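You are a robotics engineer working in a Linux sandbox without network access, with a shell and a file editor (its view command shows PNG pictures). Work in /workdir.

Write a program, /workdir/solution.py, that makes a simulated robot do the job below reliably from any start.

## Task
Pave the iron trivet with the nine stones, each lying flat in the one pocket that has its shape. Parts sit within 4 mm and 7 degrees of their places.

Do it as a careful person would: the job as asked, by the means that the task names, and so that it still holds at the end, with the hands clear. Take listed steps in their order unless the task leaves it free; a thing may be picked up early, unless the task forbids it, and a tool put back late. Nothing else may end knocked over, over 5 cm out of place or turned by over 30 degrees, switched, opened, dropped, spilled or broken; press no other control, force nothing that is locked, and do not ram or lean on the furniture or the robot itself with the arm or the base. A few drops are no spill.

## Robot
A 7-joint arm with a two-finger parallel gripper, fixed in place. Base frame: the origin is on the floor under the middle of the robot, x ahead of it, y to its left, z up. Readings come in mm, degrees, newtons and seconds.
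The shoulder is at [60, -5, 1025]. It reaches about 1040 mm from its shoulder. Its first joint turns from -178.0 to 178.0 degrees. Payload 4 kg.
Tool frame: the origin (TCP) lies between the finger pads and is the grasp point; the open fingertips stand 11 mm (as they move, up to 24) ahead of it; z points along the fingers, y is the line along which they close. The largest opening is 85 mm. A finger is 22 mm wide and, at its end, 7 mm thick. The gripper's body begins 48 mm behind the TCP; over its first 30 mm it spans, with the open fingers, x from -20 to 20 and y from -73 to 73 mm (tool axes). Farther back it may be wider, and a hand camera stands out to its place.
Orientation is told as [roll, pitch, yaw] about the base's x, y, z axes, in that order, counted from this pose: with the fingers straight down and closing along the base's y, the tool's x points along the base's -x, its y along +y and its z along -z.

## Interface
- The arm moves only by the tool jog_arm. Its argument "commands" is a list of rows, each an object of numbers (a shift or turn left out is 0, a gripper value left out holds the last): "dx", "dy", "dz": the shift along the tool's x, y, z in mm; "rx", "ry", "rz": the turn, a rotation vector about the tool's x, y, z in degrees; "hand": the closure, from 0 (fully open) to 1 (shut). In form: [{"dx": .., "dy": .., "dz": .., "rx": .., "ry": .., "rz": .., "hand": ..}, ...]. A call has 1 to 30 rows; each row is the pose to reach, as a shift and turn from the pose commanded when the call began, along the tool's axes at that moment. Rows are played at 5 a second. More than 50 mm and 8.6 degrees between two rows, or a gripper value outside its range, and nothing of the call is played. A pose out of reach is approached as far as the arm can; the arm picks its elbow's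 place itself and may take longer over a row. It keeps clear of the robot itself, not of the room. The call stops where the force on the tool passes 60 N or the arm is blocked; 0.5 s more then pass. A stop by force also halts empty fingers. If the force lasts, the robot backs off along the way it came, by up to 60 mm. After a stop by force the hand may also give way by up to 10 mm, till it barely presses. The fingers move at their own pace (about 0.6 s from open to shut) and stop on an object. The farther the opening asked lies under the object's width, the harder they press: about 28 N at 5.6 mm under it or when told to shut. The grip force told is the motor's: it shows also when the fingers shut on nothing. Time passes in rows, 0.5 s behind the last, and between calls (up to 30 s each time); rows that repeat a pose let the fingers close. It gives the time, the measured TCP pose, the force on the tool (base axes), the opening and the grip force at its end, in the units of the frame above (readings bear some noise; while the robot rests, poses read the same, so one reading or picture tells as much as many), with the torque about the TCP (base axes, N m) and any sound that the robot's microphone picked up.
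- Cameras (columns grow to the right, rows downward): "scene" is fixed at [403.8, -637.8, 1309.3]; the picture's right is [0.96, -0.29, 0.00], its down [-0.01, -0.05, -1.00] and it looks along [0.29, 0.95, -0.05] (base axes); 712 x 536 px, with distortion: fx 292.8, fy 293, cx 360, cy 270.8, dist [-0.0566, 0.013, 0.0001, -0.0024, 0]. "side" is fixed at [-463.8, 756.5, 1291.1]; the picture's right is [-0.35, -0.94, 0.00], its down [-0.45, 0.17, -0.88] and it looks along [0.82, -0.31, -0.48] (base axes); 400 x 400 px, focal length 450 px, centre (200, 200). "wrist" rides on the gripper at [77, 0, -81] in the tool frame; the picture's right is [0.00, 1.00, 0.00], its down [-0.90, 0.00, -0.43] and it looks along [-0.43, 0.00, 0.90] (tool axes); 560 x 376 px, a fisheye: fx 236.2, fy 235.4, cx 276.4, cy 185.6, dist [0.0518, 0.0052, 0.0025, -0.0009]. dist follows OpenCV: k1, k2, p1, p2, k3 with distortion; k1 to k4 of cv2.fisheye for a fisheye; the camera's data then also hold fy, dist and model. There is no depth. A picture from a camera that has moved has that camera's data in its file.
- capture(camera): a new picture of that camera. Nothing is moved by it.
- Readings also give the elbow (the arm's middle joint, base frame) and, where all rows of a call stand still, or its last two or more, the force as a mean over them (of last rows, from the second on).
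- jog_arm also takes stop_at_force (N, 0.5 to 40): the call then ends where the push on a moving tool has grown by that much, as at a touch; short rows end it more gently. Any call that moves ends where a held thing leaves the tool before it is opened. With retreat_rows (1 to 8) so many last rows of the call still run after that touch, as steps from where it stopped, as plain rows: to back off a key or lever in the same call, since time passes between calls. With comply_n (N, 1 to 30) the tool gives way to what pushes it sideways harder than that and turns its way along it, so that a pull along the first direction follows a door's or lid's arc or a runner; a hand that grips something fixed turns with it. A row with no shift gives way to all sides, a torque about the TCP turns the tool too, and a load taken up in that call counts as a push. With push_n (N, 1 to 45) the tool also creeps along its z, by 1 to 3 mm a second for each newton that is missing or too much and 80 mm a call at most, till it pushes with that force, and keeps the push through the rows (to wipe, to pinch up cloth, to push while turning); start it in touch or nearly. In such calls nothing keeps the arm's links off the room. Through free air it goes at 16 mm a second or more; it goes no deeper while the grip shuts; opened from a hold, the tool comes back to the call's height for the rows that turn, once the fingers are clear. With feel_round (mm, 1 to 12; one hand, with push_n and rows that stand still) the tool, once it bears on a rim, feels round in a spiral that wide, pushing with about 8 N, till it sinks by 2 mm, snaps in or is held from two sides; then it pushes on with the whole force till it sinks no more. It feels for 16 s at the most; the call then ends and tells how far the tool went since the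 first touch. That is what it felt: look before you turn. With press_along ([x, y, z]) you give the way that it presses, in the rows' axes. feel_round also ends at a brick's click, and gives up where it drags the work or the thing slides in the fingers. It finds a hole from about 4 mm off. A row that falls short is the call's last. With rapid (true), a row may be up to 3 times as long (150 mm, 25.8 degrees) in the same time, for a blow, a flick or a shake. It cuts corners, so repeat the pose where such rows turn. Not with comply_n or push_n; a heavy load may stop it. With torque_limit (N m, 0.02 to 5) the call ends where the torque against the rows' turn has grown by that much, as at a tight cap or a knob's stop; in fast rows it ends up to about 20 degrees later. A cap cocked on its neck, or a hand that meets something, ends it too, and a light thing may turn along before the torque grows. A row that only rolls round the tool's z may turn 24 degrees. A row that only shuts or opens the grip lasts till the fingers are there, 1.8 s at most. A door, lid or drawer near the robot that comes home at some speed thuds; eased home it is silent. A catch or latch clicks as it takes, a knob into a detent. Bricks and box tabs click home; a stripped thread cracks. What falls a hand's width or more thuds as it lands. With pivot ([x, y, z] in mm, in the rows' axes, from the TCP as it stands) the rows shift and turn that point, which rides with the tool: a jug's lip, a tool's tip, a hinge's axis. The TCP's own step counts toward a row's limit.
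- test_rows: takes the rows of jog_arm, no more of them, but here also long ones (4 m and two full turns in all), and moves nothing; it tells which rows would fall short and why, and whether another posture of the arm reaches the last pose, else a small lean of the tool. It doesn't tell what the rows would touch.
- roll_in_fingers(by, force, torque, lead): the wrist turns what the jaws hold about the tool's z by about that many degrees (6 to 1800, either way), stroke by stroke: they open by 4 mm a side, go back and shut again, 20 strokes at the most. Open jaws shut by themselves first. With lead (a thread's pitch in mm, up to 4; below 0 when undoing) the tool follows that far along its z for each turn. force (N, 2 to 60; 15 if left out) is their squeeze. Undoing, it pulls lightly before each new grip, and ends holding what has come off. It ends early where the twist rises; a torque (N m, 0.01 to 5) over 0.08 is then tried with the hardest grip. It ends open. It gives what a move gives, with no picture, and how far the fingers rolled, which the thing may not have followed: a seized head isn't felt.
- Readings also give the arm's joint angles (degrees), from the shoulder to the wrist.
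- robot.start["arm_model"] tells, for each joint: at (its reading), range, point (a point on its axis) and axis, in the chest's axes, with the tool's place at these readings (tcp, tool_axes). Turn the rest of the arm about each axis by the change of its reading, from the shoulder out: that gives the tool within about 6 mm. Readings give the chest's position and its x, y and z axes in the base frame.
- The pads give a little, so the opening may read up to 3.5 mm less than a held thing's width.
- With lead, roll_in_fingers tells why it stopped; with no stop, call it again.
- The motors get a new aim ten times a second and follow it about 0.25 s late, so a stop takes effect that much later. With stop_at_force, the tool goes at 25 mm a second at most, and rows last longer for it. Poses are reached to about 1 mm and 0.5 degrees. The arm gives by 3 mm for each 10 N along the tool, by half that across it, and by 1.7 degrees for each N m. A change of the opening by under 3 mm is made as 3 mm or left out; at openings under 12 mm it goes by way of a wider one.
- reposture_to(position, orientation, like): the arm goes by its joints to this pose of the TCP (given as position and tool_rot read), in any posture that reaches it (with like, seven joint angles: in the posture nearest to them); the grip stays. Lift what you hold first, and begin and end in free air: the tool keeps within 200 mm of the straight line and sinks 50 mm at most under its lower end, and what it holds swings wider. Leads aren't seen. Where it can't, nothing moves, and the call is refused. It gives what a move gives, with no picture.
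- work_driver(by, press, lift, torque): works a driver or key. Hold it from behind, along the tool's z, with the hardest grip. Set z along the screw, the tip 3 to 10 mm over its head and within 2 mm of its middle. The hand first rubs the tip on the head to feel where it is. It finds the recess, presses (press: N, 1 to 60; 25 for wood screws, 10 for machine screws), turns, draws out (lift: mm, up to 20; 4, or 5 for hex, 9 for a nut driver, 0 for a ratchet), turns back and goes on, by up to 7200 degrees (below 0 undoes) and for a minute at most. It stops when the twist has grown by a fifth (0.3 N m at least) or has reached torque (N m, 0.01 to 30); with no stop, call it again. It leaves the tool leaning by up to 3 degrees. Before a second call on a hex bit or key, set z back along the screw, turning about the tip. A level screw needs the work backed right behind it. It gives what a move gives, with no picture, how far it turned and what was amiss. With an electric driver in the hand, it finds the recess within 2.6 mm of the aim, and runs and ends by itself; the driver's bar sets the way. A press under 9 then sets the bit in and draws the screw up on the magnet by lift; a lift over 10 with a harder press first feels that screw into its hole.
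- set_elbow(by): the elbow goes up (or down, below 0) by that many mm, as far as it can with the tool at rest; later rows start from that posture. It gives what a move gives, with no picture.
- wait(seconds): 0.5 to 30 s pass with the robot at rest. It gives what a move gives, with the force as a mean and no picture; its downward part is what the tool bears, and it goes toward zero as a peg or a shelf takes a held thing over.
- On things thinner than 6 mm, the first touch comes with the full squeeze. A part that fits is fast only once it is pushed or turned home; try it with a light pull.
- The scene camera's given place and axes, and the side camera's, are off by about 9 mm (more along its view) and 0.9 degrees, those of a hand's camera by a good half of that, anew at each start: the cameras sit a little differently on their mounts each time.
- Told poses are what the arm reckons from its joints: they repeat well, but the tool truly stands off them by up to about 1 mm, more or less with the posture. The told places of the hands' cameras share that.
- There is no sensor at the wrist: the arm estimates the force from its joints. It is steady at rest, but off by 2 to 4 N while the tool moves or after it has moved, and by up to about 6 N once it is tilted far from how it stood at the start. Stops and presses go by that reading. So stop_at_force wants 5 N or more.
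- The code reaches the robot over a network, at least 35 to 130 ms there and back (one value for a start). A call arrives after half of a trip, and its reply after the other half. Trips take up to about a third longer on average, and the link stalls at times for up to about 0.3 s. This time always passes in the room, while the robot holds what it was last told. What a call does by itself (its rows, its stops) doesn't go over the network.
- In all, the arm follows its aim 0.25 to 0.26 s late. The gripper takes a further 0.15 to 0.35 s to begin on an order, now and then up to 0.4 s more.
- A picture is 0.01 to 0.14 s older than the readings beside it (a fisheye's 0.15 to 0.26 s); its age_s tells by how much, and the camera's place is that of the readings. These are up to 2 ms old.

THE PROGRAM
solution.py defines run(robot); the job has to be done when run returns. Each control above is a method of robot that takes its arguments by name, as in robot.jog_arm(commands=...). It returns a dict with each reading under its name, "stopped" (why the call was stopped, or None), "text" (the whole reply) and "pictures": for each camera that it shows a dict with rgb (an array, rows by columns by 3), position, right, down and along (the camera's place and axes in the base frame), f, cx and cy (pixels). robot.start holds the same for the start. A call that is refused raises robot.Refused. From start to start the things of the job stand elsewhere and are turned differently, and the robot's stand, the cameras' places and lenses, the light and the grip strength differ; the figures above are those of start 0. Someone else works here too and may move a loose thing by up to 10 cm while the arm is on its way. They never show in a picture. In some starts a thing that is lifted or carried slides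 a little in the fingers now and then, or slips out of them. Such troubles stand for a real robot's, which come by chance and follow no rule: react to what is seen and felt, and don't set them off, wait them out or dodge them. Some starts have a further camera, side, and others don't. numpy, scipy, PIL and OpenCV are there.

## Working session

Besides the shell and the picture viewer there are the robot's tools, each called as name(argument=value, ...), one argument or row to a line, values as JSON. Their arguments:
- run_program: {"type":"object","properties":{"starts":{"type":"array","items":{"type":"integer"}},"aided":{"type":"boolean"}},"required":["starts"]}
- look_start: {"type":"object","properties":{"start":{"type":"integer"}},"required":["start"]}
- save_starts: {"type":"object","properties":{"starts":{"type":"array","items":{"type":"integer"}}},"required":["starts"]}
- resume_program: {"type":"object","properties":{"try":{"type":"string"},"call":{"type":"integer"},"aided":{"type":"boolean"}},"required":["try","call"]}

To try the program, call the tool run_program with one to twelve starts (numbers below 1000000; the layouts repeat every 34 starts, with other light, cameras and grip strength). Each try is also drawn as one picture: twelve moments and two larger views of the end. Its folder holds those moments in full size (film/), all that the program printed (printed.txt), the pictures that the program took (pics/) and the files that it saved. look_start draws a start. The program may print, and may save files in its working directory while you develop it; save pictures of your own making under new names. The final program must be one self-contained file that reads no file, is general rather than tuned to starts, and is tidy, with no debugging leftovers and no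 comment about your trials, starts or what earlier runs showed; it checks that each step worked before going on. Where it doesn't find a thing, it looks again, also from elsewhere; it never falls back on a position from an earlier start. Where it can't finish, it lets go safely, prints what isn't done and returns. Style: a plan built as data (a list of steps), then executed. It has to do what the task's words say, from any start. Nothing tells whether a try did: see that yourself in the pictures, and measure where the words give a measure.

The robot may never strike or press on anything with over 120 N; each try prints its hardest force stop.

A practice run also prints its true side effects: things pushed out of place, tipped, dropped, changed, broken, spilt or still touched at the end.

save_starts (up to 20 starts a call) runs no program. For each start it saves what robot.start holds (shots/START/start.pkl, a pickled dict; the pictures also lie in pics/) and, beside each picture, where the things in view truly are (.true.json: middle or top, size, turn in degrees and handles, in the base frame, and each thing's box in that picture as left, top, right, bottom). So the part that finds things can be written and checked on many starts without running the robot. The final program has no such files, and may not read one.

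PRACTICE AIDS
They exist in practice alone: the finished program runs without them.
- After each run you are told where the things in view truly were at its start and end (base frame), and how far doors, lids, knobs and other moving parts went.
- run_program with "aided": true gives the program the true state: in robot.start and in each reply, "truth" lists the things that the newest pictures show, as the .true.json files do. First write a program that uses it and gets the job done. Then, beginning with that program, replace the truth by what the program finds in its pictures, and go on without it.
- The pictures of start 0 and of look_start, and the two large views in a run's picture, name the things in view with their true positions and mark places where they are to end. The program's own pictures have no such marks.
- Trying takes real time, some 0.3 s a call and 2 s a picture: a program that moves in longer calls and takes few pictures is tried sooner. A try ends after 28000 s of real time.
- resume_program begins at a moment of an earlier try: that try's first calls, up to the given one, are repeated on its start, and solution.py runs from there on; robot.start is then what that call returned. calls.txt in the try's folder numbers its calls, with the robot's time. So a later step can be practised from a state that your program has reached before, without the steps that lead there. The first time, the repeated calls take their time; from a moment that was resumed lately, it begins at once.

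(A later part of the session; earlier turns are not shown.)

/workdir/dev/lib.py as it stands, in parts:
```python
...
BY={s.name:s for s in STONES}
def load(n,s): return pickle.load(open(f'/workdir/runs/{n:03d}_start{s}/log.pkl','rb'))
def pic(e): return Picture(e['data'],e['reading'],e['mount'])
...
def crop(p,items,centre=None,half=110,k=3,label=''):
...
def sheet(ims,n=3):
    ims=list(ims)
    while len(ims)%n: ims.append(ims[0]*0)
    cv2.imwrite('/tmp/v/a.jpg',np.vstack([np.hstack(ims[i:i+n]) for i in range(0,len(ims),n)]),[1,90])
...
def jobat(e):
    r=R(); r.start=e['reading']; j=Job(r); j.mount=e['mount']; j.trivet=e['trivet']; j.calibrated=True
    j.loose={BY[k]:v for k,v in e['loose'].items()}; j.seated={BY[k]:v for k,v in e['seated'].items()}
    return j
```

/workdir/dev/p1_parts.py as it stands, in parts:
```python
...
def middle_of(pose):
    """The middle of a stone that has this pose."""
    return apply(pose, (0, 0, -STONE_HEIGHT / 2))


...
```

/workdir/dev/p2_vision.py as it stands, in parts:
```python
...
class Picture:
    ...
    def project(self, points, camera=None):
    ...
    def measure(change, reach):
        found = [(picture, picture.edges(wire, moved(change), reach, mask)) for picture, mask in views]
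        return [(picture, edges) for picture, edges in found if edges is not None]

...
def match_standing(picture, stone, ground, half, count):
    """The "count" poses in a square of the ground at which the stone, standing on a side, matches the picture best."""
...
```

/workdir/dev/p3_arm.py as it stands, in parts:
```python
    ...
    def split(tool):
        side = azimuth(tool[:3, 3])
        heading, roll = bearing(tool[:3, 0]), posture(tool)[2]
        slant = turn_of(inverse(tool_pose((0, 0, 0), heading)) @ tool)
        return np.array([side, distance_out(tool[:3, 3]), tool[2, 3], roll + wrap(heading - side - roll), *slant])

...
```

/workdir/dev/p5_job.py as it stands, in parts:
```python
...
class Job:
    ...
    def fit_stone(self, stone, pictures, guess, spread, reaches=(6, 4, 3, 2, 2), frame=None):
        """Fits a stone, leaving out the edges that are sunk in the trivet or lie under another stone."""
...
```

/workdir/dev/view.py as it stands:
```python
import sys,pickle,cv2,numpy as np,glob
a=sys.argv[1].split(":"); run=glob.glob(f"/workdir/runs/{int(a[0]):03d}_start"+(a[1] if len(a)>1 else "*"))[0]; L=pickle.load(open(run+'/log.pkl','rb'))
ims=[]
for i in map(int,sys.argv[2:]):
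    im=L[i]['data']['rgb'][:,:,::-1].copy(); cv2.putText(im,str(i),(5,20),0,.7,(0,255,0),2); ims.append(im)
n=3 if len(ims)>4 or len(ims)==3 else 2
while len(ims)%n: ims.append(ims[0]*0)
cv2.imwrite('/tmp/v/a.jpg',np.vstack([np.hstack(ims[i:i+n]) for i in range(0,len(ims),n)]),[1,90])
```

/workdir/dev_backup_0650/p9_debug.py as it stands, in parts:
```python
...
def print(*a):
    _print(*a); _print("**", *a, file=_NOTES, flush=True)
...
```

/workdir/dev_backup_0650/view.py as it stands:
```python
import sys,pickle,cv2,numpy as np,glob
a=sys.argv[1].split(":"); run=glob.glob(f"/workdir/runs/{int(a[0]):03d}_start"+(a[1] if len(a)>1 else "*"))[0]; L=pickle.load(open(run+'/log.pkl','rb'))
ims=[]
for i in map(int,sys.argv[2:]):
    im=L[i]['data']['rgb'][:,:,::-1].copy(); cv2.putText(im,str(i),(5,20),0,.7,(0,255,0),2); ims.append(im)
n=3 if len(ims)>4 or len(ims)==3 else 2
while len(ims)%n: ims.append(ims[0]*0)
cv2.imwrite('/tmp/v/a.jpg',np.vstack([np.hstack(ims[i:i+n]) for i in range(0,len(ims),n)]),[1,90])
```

run_program(
  starts=[16,17,18],
  aided=true,
)

```text
start 16: the program ran to its end; ended at 1203 s after 528 calls; force stops 0; side effects: none; picture: runs/012_start16/film.png
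truly, at the start (base frame, mm): iron trivet middle [344.0, 423.0, 769.0], turned -46.0 degrees; beige stone middle [226.0, 564.0, 775.0], turned -3.0 degrees; grey stone middle [144.0, 498.0, 775.0], turned 96.0 degrees; brown stone middle [124.0, 595.0, 775.0], turned 103.0 degrees; brown stone middle [29.0, 635.0, 775.0], turned -6.0 degrees; beige stone middle [101.0, 704.0, 775.0], turned -5.0 degrees; grey stone middle [545.0, 97.0, 775.0], turned -78.0 degrees; grey stone middle [464.0, 188.0, 775.0], turned 178.0 degrees; brown stone middle [542.0, 250.0, 775.0], turned 52.0 degrees; beige stone middle [622.0, 163.0, 775.0], turned 112.0 degrees; walnut stone tray middle [126.0, 599.0, 766.0], turned -49.0 degrees
truly, at the end (base frame, mm): iron trivet middle [344.0, 423.0, 769.0], turned -46.0 degrees; beige stone middle [262.0, 433.0, 779.0], turned -45.0 degrees; grey stone middle [289.0, 381.0, 779.0], turned -46.0 degrees; brown stone middle [342.0, 342.0, 779.0], turned -46.0 degrees; brown stone middle [312.0, 467.0, 779.0], turned -46.0 degrees; beige stone middle [331.0, 423.0, 779.0], turned -45.0 degrees; grey stone middle [382.0, 383.0, 779.0], turned -46.0 degrees; grey stone middle [340.0, 507.0, 779.0], turned -46.0 degrees; brown stone middle [381.0, 470.0, 779.0], turned -46.0 degrees; beige stone middle [428.0, 428.0, 779.0], turned -46.0 degrees; lighter safety catch middle [518.0, 555.0, 789.0], slid to 0.0 (shut 0.0, open 14.0); walnut stone tray middle [125.0, 599.0, 766.0], turned -49.0 degrees; beech stone tray middle [545.0, 175.0, 766.0], turned -48.0 degrees; long candle lighter middle [545.0, 613.0, 772.0], turned -25.0 degrees; sunset slide middle [619.0, 343.0, 761.0], turned -38.0 degrees; lighter button middle [536.0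, 593.0, 789.0], slid to -0.0 (shut 0.0, open 3.0)
truly, parts that move: lighter safety catch slides from 0 (shut) to 14 (open) mm: 0 at the start, 0 to 0 on the way, 0 at the end; lighter button slides from 0 (shut) to 3 (open) mm: -0 at the start, -0 to -0 on the way, -0 at the end; test key slides from 0 (shut) to 3 (open) mm: -0 at the start, -0 to -0 on the way, -0 at the end
grey trapezium: the stone slipped out of the fingers
grey block: the stone slipped out of the fingers
All nine stones lie in their pockets.

start 17: the program ran to its end; ended at 1632 s after 721 calls; force stops 0; side effects: none; picture: runs/012_start17/film.png
truly, at the start (base frame, mm): iron trivet middle [355.0, 467.0, 769.0], turned -48.0 degrees; beige stone middle [227.0, 599.0, 775.0], turned 5.0 degrees; grey stone middle [156.0, 522.0, 775.0], turned 104.0 degrees; brown stone middle [122.0, 614.0, 775.0], turned 112.0 degrees; brown stone middle [22.0, 640.0, 775.0], turned 3.0 degrees; beige stone middle [83.0, 719.0, 775.0], turned 4.0 degrees; grey stone middle [490.0, 143.0, 775.0], turned -76.0 degrees; grey stone middle [405.0, 231.0, 775.0], turned -180.0 degrees; brown stone middle [481.0, 296.0, 775.0], turned 55.0 degrees; beige stone middle [565.0, 213.0, 775.0], turned 115.0 degrees; beech stone tray middle [487.0, 221.0, 766.0], turned -46.0 degrees; meadow slide middle [629.0, 332.0, 761.0], turned -45.0 degrees; sunset slide middle [583.0, 378.0, 761.0], turned -38.0 degrees; beach slide middle [675.0, 378.0, 761.0], turned -31.0 degrees; snow slide middle [629.0, 424.0, 761.0], turned -24.0 degrees
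truly, at the end (base frame, mm): iron trivet middle [355.0, 467.0, 769.0], turned -48.0 degrees; beige stone middle [273.0, 482.0, 779.0], turned -48.0 degrees; grey stone middle [298.0, 429.0, 779.0], turned -48.0 degrees; brown stone middle [349.0, 387.0, 779.0], turned -48.0 degrees; brown stone middle [325.0, 512.0, 779.0], turned -48.0 degrees; beige stone middle [342.0, 467.0, 779.0], turned -48.0 degrees; grey stone middle [394.0, 427.0, 779.0], turned -48.0 degrees; grey stone middle [354.0, 551.0, 779.0], turned -48.0 degrees; brown stone middle [394.0, 513.0, 779.0], turned -48.0 degrees; beige stone middle [439.0, 468.0, 779.0], turned -47.0 degrees; lighter safety catch middle [483.0, 590.0, 789.0], slid to 0.0 (shut 0.0, open 14.0); beech stone tray middle [487.0, 221.0, 766.0], turned -46.0 degrees; long candle lighter middle [510.0, 649.0, 772.0], turned -25.0 degrees; sunset slide middle [583.0, 378.0, 761.0], turned -38.0 degrees; lighter button middle [501.0, 628.0, 789.0], slid to -0.0 (shut 0.0, open 3.0); walnut stone tray middle [123.0, 619.0, 766.0], turned -41.0 degrees
truly, parts that move: lighter safety catch slides from 0 (shut) to 14 (open) mm: 0 at the start, 0 to 0 on the way, 0 at the end; lighter button slides from 0 (shut) to 3 (open) mm: -0 at the start, -0 to -0 on the way, -0 at the end; test key slides from 0 (shut) to 3 (open) mm: -0 at the start, -0 to -0 on the way, -0 at the end
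beige corner: not found
brown wedge: the stone is not where it was
All nine stones lie in their pockets.

start 18: the program ran to its end; ended at 2154 s after 933 calls; force stops 0; side effects: none; picture: runs/012_start18/film.png
truly, at the start (base frame, mm): iron trivet middle [454.0, 448.0, 769.0], turned 138.0 degrees; beige stone middle [322.0, 617.0, 775.0], turned 5.0 degrees; grey stone middle [251.0, 540.0, 775.0], turned 104.0 degrees; brown stone middle [217.0, 633.0, 775.0], turned 111.0 degrees; brown stone middle [117.0, 659.0, 775.0], turned 2.0 degrees; beige stone middle [179.0, 737.0, 775.0], turned 3.0 degrees; grey stone middle [662.0, 138.0, 775.0], turned -71.0 degrees; grey stone middle [571.0, 219.0, 775.0], turned -175.0 degrees; brown stone middle [641.0, 290.0, 775.0], turned 59.0 degrees; beige stone middle [731.0, 214.0, 775.0], turned 119.0 degrees; beech stone tray middle [653.0, 216.0, 766.0], turned -41.0 degrees; walnut stone tray middle [218.0, 638.0, 766.0], turned -41.0 degrees; lighter safety catch middle [624.0, 590.0, 789.0], slid to 0.0 (shut 0.0, open 14.0)
truly, at the end (base frame, mm): iron trivet middle [453.0, 448.0, 769.0], turned 138.0 degrees; beige stone middle [606.0, 246.0, 775.0], turned 26.0 degrees; grey stone middle [507.0, 491.0, 779.0], turned 138.0 degrees; brown stone middle [452.0, 529.0, 779.0], turned 139.0 degrees; brown stone middle [489.0, 408.0, 779.0], turned 138.0 degrees; beige stone middle [467.0, 448.0, 779.0], turned 138.0 degrees; grey stone middle [412.0, 486.0, 779.0], turned 138.0 degrees; grey stone middle [462.0, 366.0, 779.0], turned 136.0 degrees; brown stone middle [421.0, 398.0, 779.0], turned 138.0 degrees; beige stone middle [370.0, 439.0, 779.0], turned 138.0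 degrees; lighter safety catch middle [624.0, 590.0, 789.0], slid to 0.0 (shut 0.0, open 14.0); beech stone tray middle [653.0, 216.0, 766.0], turned -41.0 degrees; walnut stone tray middle [218.0, 638.0, 766.0], turned -41.0 degrees; long candle lighter middle [652.0, 649.0, 772.0], turned -25.0 degrees; sunset slide middle [725.0, 378.0, 761.0], turned -38.0 degrees; lighter button middle [642.0, 628.0, 789.0], slid to -0.0 (shut 0.0, open 3.0)
truly, parts that move: lighter safety catch slides from 0 (shut) to 14 (open) mm: 0 at the start, 0 to 0 on the way, 0 at the end; lighter button slides from 0 (shut) to 3 (open) mm: -0 at the start, -0 to -0 on the way, -0 at the end; test key slides from 0 (shut) to 3 (open) mm: -0 at the start, -0 to -0 on the way, -0 at the end
brown shield: the fingers met something on the way down
brown shield: the stone is not where it was
beige long: the stone lies otherwise than it seemed to
beige long: the fingers did not close on the stone
beige long: the fingers cannot get at the stone
beige long: the fingers cannot get at the stone
beige long: the fingers cannot get at the stone
beige long: the fingers cannot get at the stone
Not in their pockets: beige long
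```

```bash
cd /workdir/dev && python3 flips.py 12
```

```text
===== 012_start16
 [grey trapezium: the stone slipped out of the fingers] | p26 grey trapezium t0 s0.92
TEST | p31 beige corner t90 s0.84
TEST >pick w20 c0 d1.6/1 s0.86 h0.9/2 s0.85 rest2.82 | p36 beige corner t180 s0.89 d0.7/0 s0.95 h1.4/1 s0.89
TEST | p41 brown corner t15 s0.82
TEST | p52 brown wedge t90 s0.9
TEST >pick w20 c0 d0.2/0 s0.95 h1.1/2 s0.79 rest5.06 | p57 brown wedge t180 s0.91 d0.1/0 s0.83 h1.5/6 s0.8
TEST | p62 grey block t90 s0.83
TEST >pick w20 c0 d0.5/0 s0.89 [grey block: the stone slipped out of the fingers] | p67 grey block t90 s0.84 >pick w20 c0 d0.7/0 s0.9 h0.8/1 s0.83 rest0.52 | p72 grey block t0 s0.75
TEST | p77 beige long t90 s0.9
TEST >pick w20 c0 d1.8/1 s0.91 h1.3/1 s0.77 rest3.83 | p82 beige long t180 s0.89 >pick w45 c3 d1.4/1 s0.93 h2.8/1 s0.86 rest0.00 | p114 beige corner t0 s0.91 >pick w53 c5 d0.4/0 s0.95 h1.2/0 s0.9 rest2.66 | p128 brown wedge t90 s0.84 >pick w20 c0 d0.9/0 s0.95 h1.1/1 s0.84 rest2.66 | p133 brown wedge t0 s0.89 >pick w42 c3 d0.7/0 s0.96 h2.9/1 s0.96 rest1.18 | p147 beige long t90 s0.81 >pick w20 c0 d0.6/0 s0.92 h0.9/1 s0.81 rest1.18 | p152 beige long t0 s0.86 [All nine stones lie in their pockets.]
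===== 012_start17

TEST | p18 grey block t0 s0.84
TEST | p23 beige corner t90 s0.8
TEST >pick w20 c0 d0.7/1 s0.81 h2.2/1 s0.75 rest3.00 | p28 beige corner t180 s0.89 d1.0/0 s0.94 h1.0/1 s0.92
TEST | p33 grey trapezium t90 s0.86
TEST >pick w20 c0 d0.1/0 s0.94 h0.5/1 s0.84 rest3.03 | p38 grey trapezium t180 s0.95 d1.0/0 s0.95 h1.6/0 s0.85
TEST | p43 brown wedge t86 s0.91
TEST >pick w20 c0 d1.3/1 s0.97 h0.4/1 s0.88 rest3.50 | p48 brown wedge t180 s0.76
TEST | p59 brown corner t90 s0.85
TEST >pick w20 c0 d0.3/0 s0.95 h2.3/2 s0.83 rest3.39 | p64 brown corner t180 s0.89 d0.2/0 s0.98 h1.4/0 s0.95
TEST | p69 beige long t148 s0.87 >pick w58 c6 d1.2/1 s0.95 h1.0/1 s0.91 rest0.48 | p74 beige long t90 s0.92
TEST >pick w20 c0 d0.1/0 s0.98 h0.9/2 s0.95 rest5.80 | p79 beige long t180 s0.94 >pick w45 c3 d0.4/0 s0.92 h2.8/2 s0.89 rest0.00 [beige corner: not found] >pick w38 c3 d1.2/3 s0.53 [brown wedge: the stone is not where it was] | p142 beige corner t90 s0.78 | p142 brown wedge t180 s0.74 >pick w20 c0 d0.5/0 s0.87 h2.3/0 s0.78 rest0.00 | p147 beige corner t0 s0.84 >pick w38 c3 d0.9/1 s0.84 h1.4/1 s0.92 rest2.66 | p161 brown wedge t0 s0.76 >pick w58 c6 d1.4/0 s0.97 h0.5/1 s0.92 rest1.18 | p175 beige long t90 s0.83 >pick w20 c0 d0.7/0 s0.82 h2.3/3 s0.82 rest1.18 | p180 beige long t0 s0.84 >pick w63 c3 d1.0/0 s0.97 h1.7/0 s0.94 rest0.09 | p194 grey trapezium t90 s0.92 >pick w20 c0 d0.6/0 s0.87 h1.5/0 s0.78 rest0.09 | p199 grey trapezium t0 s0.91 >pick w61 c3 d1.2/0 s0.97 h2.4/1 s0.89 rest0.37 | p213 brown corner t0 s0.87 [All nine stones lie in their pockets.]
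===== 012_start18

TEST | p16 grey trapezium t90 s0.88
TEST >pick w20 c0 d0.4/0 s0.96 h0.8/1 s0.79 rest2.88 | p21 grey trapezium t180 s0.82 d0.5/1 s0.92 h2.1/2 s0.85
TEST | p26 beige corner t90 s0.84
TEST >pick w20 c0 d0.7/0 s0.94 h0.8/1 s0.83 rest2.79 | p31 beige corner t180 s0.9 [brown shield: the fingers met something on the way down] | p36 brown shield t164 s0.73 >pick w53 c20 d16.5/8 s0.46 [brown shield: the stone is not where it was] | p49 brown shield t0 s0.76
TEST | p54 beige long t90 s0.86
TEST >pick w20 c0 d0.5/0 s0.92 h0.6/1 s0.79 rest4.17 | p59 beige long t180 s0.84 d0.4/0 s0.84 h0.8/5 s0.81
TEST | p64 grey block t90 s0.83
TEST >pick w20 c0 d0.8/0 s0.76 h1.4/1 s0.81 rest4.05 | p69 grey block t180 s0.88 d1.1/1 s0.91 h1.8/2 s0.82
TEST | p74 grey corner t90 s0.89
TEST >pick w20 c0 d0.6/0 s0.94 h1.1/1 s0.84 rest3.60 | p79 grey corner t180 s0.91 d1.0/0 s0.96 h1.3/1 s0.81
TEST | p84 brown wedge t90 s0.84
TEST >pick w20 c0 d0.1/0 s0.86 h1.4/3 s0.78 rest4.77 | p89 brown wedge t90 s0.91 >pick w20 c0 d0.6/0 s0.92 h1.3/3 s0.78 rest0.19 | p94 brown wedge t0 s0.91 >pick w48 c4 d1.1/0 s0.91 h1.4/0 s0.92 rest0.16 | p143 grey corner t90 s0.79 >pick w20 c0 d0.9/0 s0.88 h0.4/0 s0.81 rest0.16 | p148 grey corner t0 s0.86 >pick w45 c3 d0.4/1 s0.93 h2.8/2 s0.87 rest0.00 | p172 beige corner t90 s0.67 >pick w20 c0 d3.4/7 s0.82 h9.9/10 s0.7 rest0.00 | p177 beige corner t0 s0.9 >pick w50 c4 d0.8/0 s0.84 h1.5/0 s0.82 rest0.52 | p191 grey block t90 s0.8 >pick w20 c0 d0.4/0 s0.84 h1.3/1 s0.81 rest0.52 | p196 grey block t0 s0.85 >pick w42 c4 d0.5/0 s0.98 h1.2/2 s0.92 rest1.18 | p237 beige long t7 s0.65 [beige long: the stone lies otherwise than it seemed to] [beige long: the fingers did not close on the stone] | p275 beige long t5 s0.73 [beige long: the fingers cannot get at the stone] [beige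 long: the fingers cannot get at the stone] [beige long: the fingers cannot get at the stone] [beige long: the fingers cannot get at the stone] >pick w63 c3 d1.0/0 s0.95 h1.6/1 s0.81 rest0.12 | p284 grey trapezium t91 s0.81 >pick w20 c0 d3.5/3 s0.84 h2.5/2 s0.7 rest0.12 | p289 grey trapezium t90 s0.88 >pick w20 c0 d1.3/0 s0.83 h3.4/7 s0.71 rest0.12 | p294 grey trapezium t90 s0.85 >pick w20 c0 d0.5/0 s0.78 h1.1/1 s0.76 rest0.12 | p299 grey trapezium t90 s0.85 >pick w20 c0 d3.0/3 s0.94 h0.9/1 s0.75 rest0.12 | p304 grey trapezium t7 s0.88 [Not in their pockets: beige long]
```

```bash
cd /workdir/dev && cat > tr.py <<'E'
import sys
exec(open('/workdir/dev/lib.py').read())
SZ={(48,62):'grey corner',(56,53):'brown shield',(61,45):'beige corner',(65,50):'brown wedge',(57,60):'beige centre',(59,53):'grey block',(42,69):'beige long',(67,37):'grey trapezium',(61,56):'brown corner'}
a=sys.argv[1].split(':'); L=load(int(a[0]),int(a[1])); name=sys.argv[2]; last=None
for i in range(int(sys.argv[3]),int(sys.argv[4])):
    for t in L[i]['truth']:
        if SZ.get(tuple(round(x) for x in t['size'][:2]))==name:
            k=(t['centre'],t['yaw'],t.get('tilt'),t['foot_top_z'])
            if k!=last: print(i,k)
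            last=k
E
python3 tr.py 12:18 'beige long' 222 280; python3 tr.py 12:18 'grey trapezium' 280 306;python3 tr.py 12:18 'brown shield' 30 50; python3 tr.py 12:17 'beige corner' 108 143; grep -n "search\|found" ../runs/012_start18/notes.txt | grep "beige long" | tail -22 | cut -c1-170;  grep -n "search\|found" ../runs/012_start17/notes.txt | grep "beige corner" | tail -22 | cut -c1-170 | head -8
```

```text
222 ([603.0, 250.0, 789.0], -6.0, 90, [749.0, 828.0])
280 ([268.0, 555.0, 775.0], 50.0, 180, [765.0, 785.0])
30 ([641.0, 290.0, 775.0], 59.0, 0, [765.0, 785.0])
108 ([490.0, 241.0, 792.0], 9.0, 90, [758.0, 825.0])
805:  search [452.25, 447.5, 784.56] [[beige long [[0.54 180] [0.59 0] [0.59 0] [0.62 180]]]]
808:  search [324.41, 559.56, 784.56] [[beige long [[0.59 158] [0.59 168] [0.65 0] [0.89 0]]]]
812:  search [196.57, 671.62, 784.56] [[beige long [[0.51 180] [0.52 180] [0.53 16] [0.55 35]]]]
816:  search [800.21, 328.67, 784.56] [[beige long [[0.45 11] [0.45 168] [0.45 170] [0.46 173]]]]
819:  search [672.37, 440.73, 784.56] [[beige long [[0.47 180] [0.48 165] [0.50 180] [0.68 0]]]]
822:  search [544.53, 552.79, 784.56] [[beige long [[0.61 154] [0.65 7] [0.67 13] [0.72 170]]]]
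823:   found beige long <542.60 446.14 796.64 | -7.72 -3.38 138.28> False 0.65
845:  search [540.97, 444.11, 784.56] [[beige long [[0.65 0] [0.67 9] [0.67 9] [0.67 9]]]]
850:  search [755.89, 340.66, 784.56] [[beige long [[0.47 18] [0.47 166] [0.48 180] [0.54 18]]]]
857:  search [767.58, 417.48, 784.56] [[beige long [[0.46 0] [0.47 13] [0.50 165] [0.52 0]]]]
861:  search [540.97, 444.11, 784.56] [[beige long [[0.64 180] [0.65 11] [0.65 15] [0.75 12]]]]
864:  search [708.58, 223.75, 784.56] [[beige long [[0.52 169] [0.55 10] [0.55 165] [0.56 167]]]]
867:  search [580.78, 335.86, 784.56] [[beige long [[0.66 170] [0.67 172] [0.71 0] [0.71 0]]]]
871:  search [452.99, 447.97, 784.56] [[beige long [[0.63 9] [0.63 180] [0.63 180] [0.77 180]]]]
874:  search [325.19, 560.08, 784.56] [[beige long [[0.57 180] [0.63 168] [0.66 0] [0.72 0]]]]
878:  search [197.4, 672.19, 784.56] [[beige long [[0.53 180] [0.57 16] [0.57 169] [0.57 180]]]]
882:  search [800.9, 329.0, 784.56] [[beige long [[0.45 169] [0.47 169] [0.47 180] [0.48 175]]]]
885:  search [673.11, 441.11, 784.56] [[beige long [[0.46 180] [0.48 166] [0.49 180] [0.67 0]]]]
888:  search [545.31, 553.22, 784.56] [[beige long [[0.61 155] [0.64 7] [0.67 13] [0.74 170]]]]
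891:  search [417.52, 665.32, 784.56] [[beige long [[0.58 23] [0.59 180] [0.61 0] [0.95 180]]]]
894:  search [289.72, 777.43, 784.56] [[beige long [[0.48 8] [0.60 174] [0.73 5] [0.73 175]]]]
895:   found beige long <229.55 934.78 784.20 | 6.71 -0.24 -123.69> False 0.73
100:  search [547.54, 220.79, 784.16] [[beige corner [[0.71 180] [0.71 180] [0.89 180] [0.89 180]]]]
101:   found beige corner <545.97 229.23 764.15 | 110.17 142.35 0.00> False 0.89
429:  search [486.36, 233.4, 784.16] [[beige corner [[0.50 15] [0.50 27] [0.51 173] [0.53 180]]]]
435:  search [654.86, 378.04, 784.16] [[beige corner [[0.58 8] [0.58 157] [0.60 19] [0.61 164]]]]
440:  search [559.02, 386.27, 784.16] [[beige corner [[0.50 180] [0.51 15] [0.58 13] [0.64 0]]]]
445:  search [633.76, 415.05, 784.16] [[beige corner [[0.58 6] [0.59 16] [0.64 160] [0.65 161]]]]
449:  search [486.36, 233.4, 784.16] [[beige corner [[0.47 180] [0.51 17] [0.51 20] [0.52 16]]]]
453:  search [642.8, 285.73, 784.16] [[beige corner [[0.51 180] [0.53 11] [0.53 180] [0.57 0]]]]Traceback (most recent call last):
  File "/workdir/dev/tr.py", line 7, in <module>
    if SZ.get(tuple(round(x) for x in t['size'][:2]))==name:
                                      ~^^^^^^^^
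KeyError: 'size'
Traceback (most recent call last):
  File "/workdir/dev/tr.py", line 7, in <module>
    if SZ.get(tuple(round(x) for x in t['size'][:2]))==name:
                                      ~^^^^^^^^
KeyError: 'size'
Traceback (most recent call last):
  File "/workdir/dev/tr.py", line 7, in <module>
    if SZ.get(tuple(round(x) for x in t['size'][:2]))==name:
                                      ~^^^^^^^^
KeyError: 'size'
Traceback (most recent call last):
  File "/workdir/dev/tr.py", line 7, in <module>
    if SZ.get(tuple(round(x) for x in t['size'][:2]))==name:
                                      ~^^^^^^^^
KeyError: 'size'
```

```bash
cd /workdir/dev && python3 view.py 12:18 225 226 227 287 288 290
```

```text
(no output)
```

View /tmp/v/a.jpg

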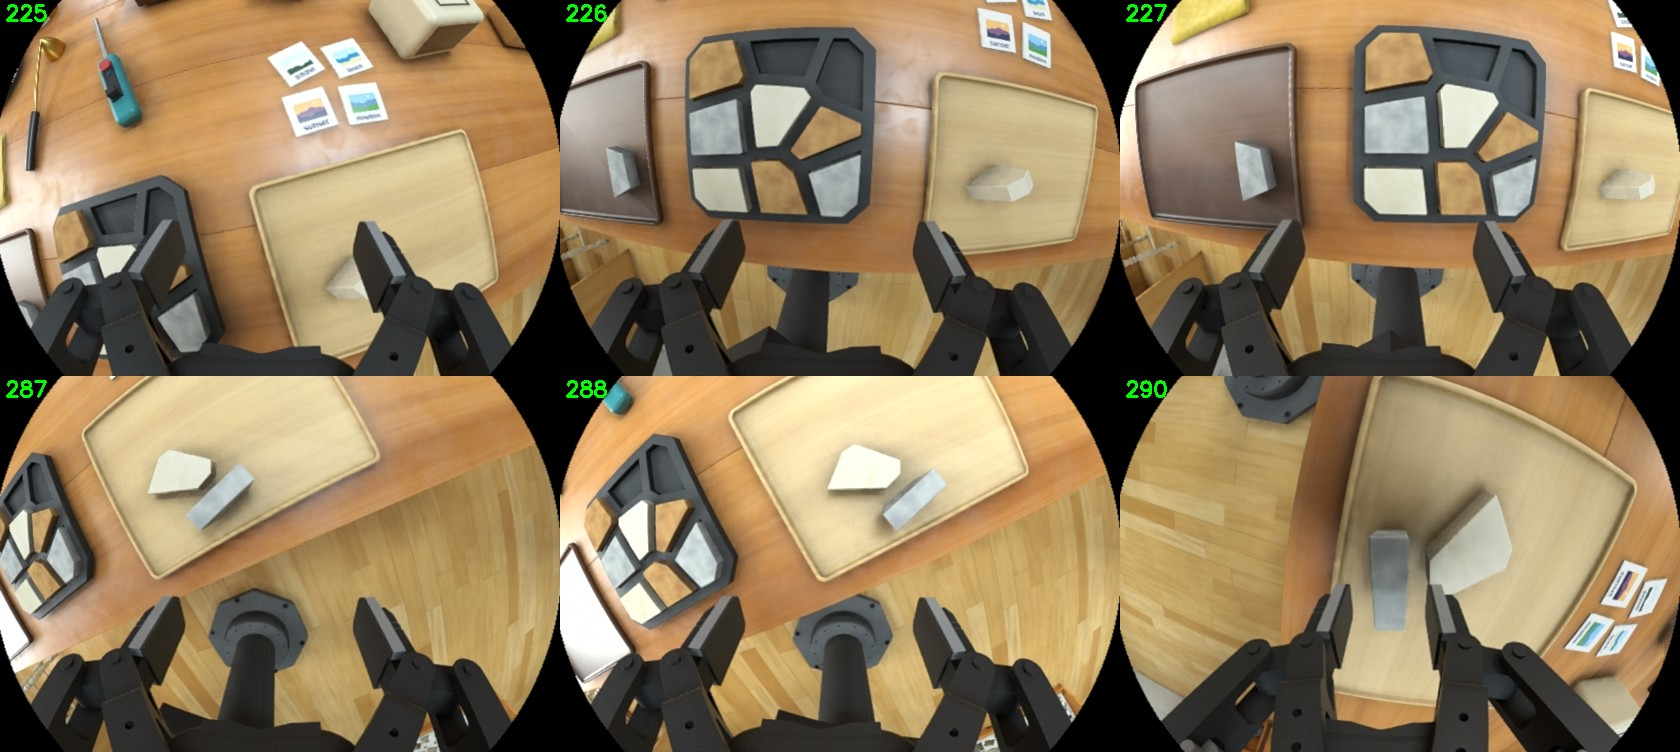

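```bash
cd /workdir/dev && sed -i "s/t\['size'\]\[:2\]/t.get('size',[0,0])[:2]/" tr.py && python3 tr.py 12:18 'beige long' 205 300;python3 tr.py 12:18 'brown shield' 30 50; python3 tr.py 12:17 'beige corner' 108 143; grep -n -B6 -A3 "search \[\(486.36\|6[01].*\), " ../runs/012_start1[78]/notes.txt | grep "pic\|search" | sed -n 1,400p | grep -B3 "search.*beige \(long\|corner\)" | cut -c 20-150 | tail -50
```

```text
205 ([297.0, 637.0, 775.0], 109.0, 180, [765.0, 785.0])
207 ([297.0, 637.0, 820.0], 108.0, 180, [810.0, 830.0])
208 ([603.0, 250.0, 789.0], -6.0, 90, [749.0, 828.0])
282 ([600.0, 221.0, 775.0], 17.0, 0, [765.0, 785.0])
287 ([605.0, 232.0, 775.0], 22.0, 0, [765.0, 785.0])
292 ([607.0, 240.0, 775.0], 25.0, 0, [765.0, 785.0])
297 ([609.0, 246.0, 775.0], 26.0, 0, [765.0, 785.0])
30 ([641.0, 290.0, 775.0], 59.0, 0, [765.0, 785.0])
108 ([490.0, 241.0, 792.0], 9.0, 90, [758.0, 825.0])
138 ([495.0, 220.0, 792.0], 46.0, 90, [758.0, 825.0])
/notes.txt-29-  search [522.08, 255.3, 784.16] [[brown wedge [[0.47 0] [0.48 0] [0.51 17] [0.53 23]]] [beige centre [[0.51 12] [0.5
/notes.txt-30-  [pic 10]
/notes.txt-31-  [pic 11]
/notes.txt:32:  search [613.61, 341.25, 784.16] [[brown wedge [[0.46 0] [0.48 0] [0.51 0] [0.64 0]]] [beige centre [[0.48 0] [0.49 

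/notes.txt-426-  [pic 103]
/notes.txt-427-  [pic 104]
/notes.txt-428-  [pic 105]
/notes.txt:429:  search [486.36, 233.4, 784.16] [[beige corner [[0.50 15] [0.50 27] [0.51 173] [0.53 180]]]]
/notes.txt-431-  [pic 106]
/notes.txt-443-  [pic 113]
/notes.txt-444-  [pic 114]
/notes.txt-445-  search [633.76, 415.05, 784.16] [[beige corner [[0.58 6] [0.59 16] [0.64 160] [0.65 161]]]]
/notes.txt-446-  [pic 115]
/notes.txt-447-  [pic 116]
/notes.txt-448-  [pic 117]
/notes.txt:449:  search [486.36, 233.4, 784.16] [[beige corner [[0.47 180] [0.51 17] [0.51 20] [0.52 16]]]]

/notes.txt-600-  [pic 160]
/notes.txt-601-  [pic 161]
/notes.txt-602-  [pic 162]
/notes.txt:603:  search [601.29, 185.08, 784.56] [[beige corner [[0.61 0] [0.61 0] [0.63 180] [0.65 90]]]]
/notes.txt-605-  [pic 163]
/notes.txt-614-  [pic 168]
/notes.txt-615-  [pic 169]
/notes.txt-616-  search [768.25, 411.97, 784.56] [[beige corner [[0.55 170] [0.58 156] [0.59 160] [0.62 160]]]]
/notes.txt-617-  [pic 170]
/notes.txt-618-  [pic 171]
/notes.txt-619-  [pic 172]
/notes.txt:620:  search [601.29, 185.08, 784.56] [[beige corner [[0.61 0] [0.64 180] [0.67 90] [0.76 0]]]]
```

```bash
cd /workdir/dev && cat > /tmp/t7.py <<'E'
exec(open('/workdir/dev/lib.py').read())
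ims=[]
for st,ii,name,at in ((17,(103,104,105),'beige corner',(486,233)),(18,(208,209,210),'beige long',(600,240)),(18,(160,161,162),'beige corner',(601,185))):
    L=load(12,st); s=BY[name]; j=jobat(L[ii[0]]); ps=[pic(L[i]) for i in ii]
    print([(t['centre'],t['yaw']) for t in L[ii[0]]['truth'] if t.get('tilt',0)==90 and 'stone' in t['name']])
    for p in ps:
        out=[]
        for g in match_standing(p,s,np.array([*at,762.]),110,8):
            f=j.fit_stone(s,[p],g,(10,10,10,3,3,10),(4,3,2))
            m=j.measure(s,ps,f.pose) if f.score>.35 else f
            out.append((*middle_of(g)[:2].round().astype(int).tolist(),round(float(f.score),2),round(float(m.score),2)))
        print(out)
        ims.append(crop(p,[],centre=p.project(np.array([*at,785.])),half=80))
sheet(ims,3)
E
python3 /tmp/t7.py
```

```text
[([490.0, 241.0, 792.0], 9.0)]
[(463, 174, 0.3, 0.3), (463, 174, 0.22, 0.22), (468, 154, 0.24, 0.24), (468, 154, 0.44, 0.33), (565, 312, 0.51, 0.28), (478, 328, 0.29, 0.29), (478, 323, 0.32, 0.32), (478, 328, 0.29, 0.29)]
[(596, 205, 0.42, 0.21), (596, 205, 0.42, 0.21), (499, 179, 0.49, 0.42), (504, 225, 0.37, 0.29), (499, 179, 0.49, 0.37), (489, 241, 0.59, 0.35), (499, 225, 0.51, 0.31), (499, 179, 0.51, 0.39)]
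[(494, 338, 0.4, 0.24), (494, 338, 0.36, 0.23), (494, 338, 0.4, 0.22), (494, 338, 0.39, 0.27), (499, 338, 0.55, 0.22), (499, 338, 0.42, 0.24), (478, 338, 0.28, 0.28), (519, 312, 0.28, 0.28)]
[([603.0, 250.0, 789.0], -6.0)]
[(526, 181, 0.44, 0.4), (608, 330, 0.29, 0.29), (516, 186, 0.41, 0.4), (526, 181, 0.44, 0.41), (603, 248, 0.62, 0.49), (531, 212, 0.34, 0.34), (526, 222, 0.41, 0.2), (510, 140, 0.49, 0.38)]
[(679, 289, 0.43, 0.26), (669, 299, 0.43, 0.27), (638, 324, 0.3, 0.3), (613, 350, 0.52, 0.34), (603, 248, 0.82, 0.75), (664, 350, 0.4, 0.35), (638, 324, 0.15, 0.15), (669, 299, 0.44, 0.27)]
[(623, 350, 0.45, 0.32), (623, 350, 0.33, 0.33), (664, 350, 0.59, 0.46), (597, 324, 0.49, 0.24), (664, 350, 0.56, 0.32), (623, 350, 0.5, 0.34), (603, 330, 0.4, 0.31), (659, 350, 0.43, 0.32)]
[([599.0, 193.0, 792.0], 29.0)]
[(660, 90, 0.57, 0.3), (660, 90, 0.41, 0.36), (665, 85, 0.55, 0.34), (660, 90, 0.39, 0.22), (665, 85, 0.38, 0.31), (532, 167, 0.52, 0.41), (660, 90, 0.54, 0.32), (660, 85, 0.54, 0.2)]
[(598, 193, 0.8, 0.75), (604, 193, 0.61, 0.41), (691, 126, 0.6, 0.24), (655, 152, 0.45, 0.25), (650, 162, 0.43, 0.29), (593, 182, 0.36, 0.34), (598, 193, 0.74, 0.75), (655, 167, 0.47, 0.32)]
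[(670, 157, 0.53, 0.31), (660, 147, 0.53, 0.0), (537, 228, 0.37, 0.24), (665, 162, 0.47, 0.3), (660, 157, 0.51, 0.39), (655, 157, 0.35, 0.24), (537, 228, 0.33, 0.33), (665, 162, 0.39, 0.32)]
```

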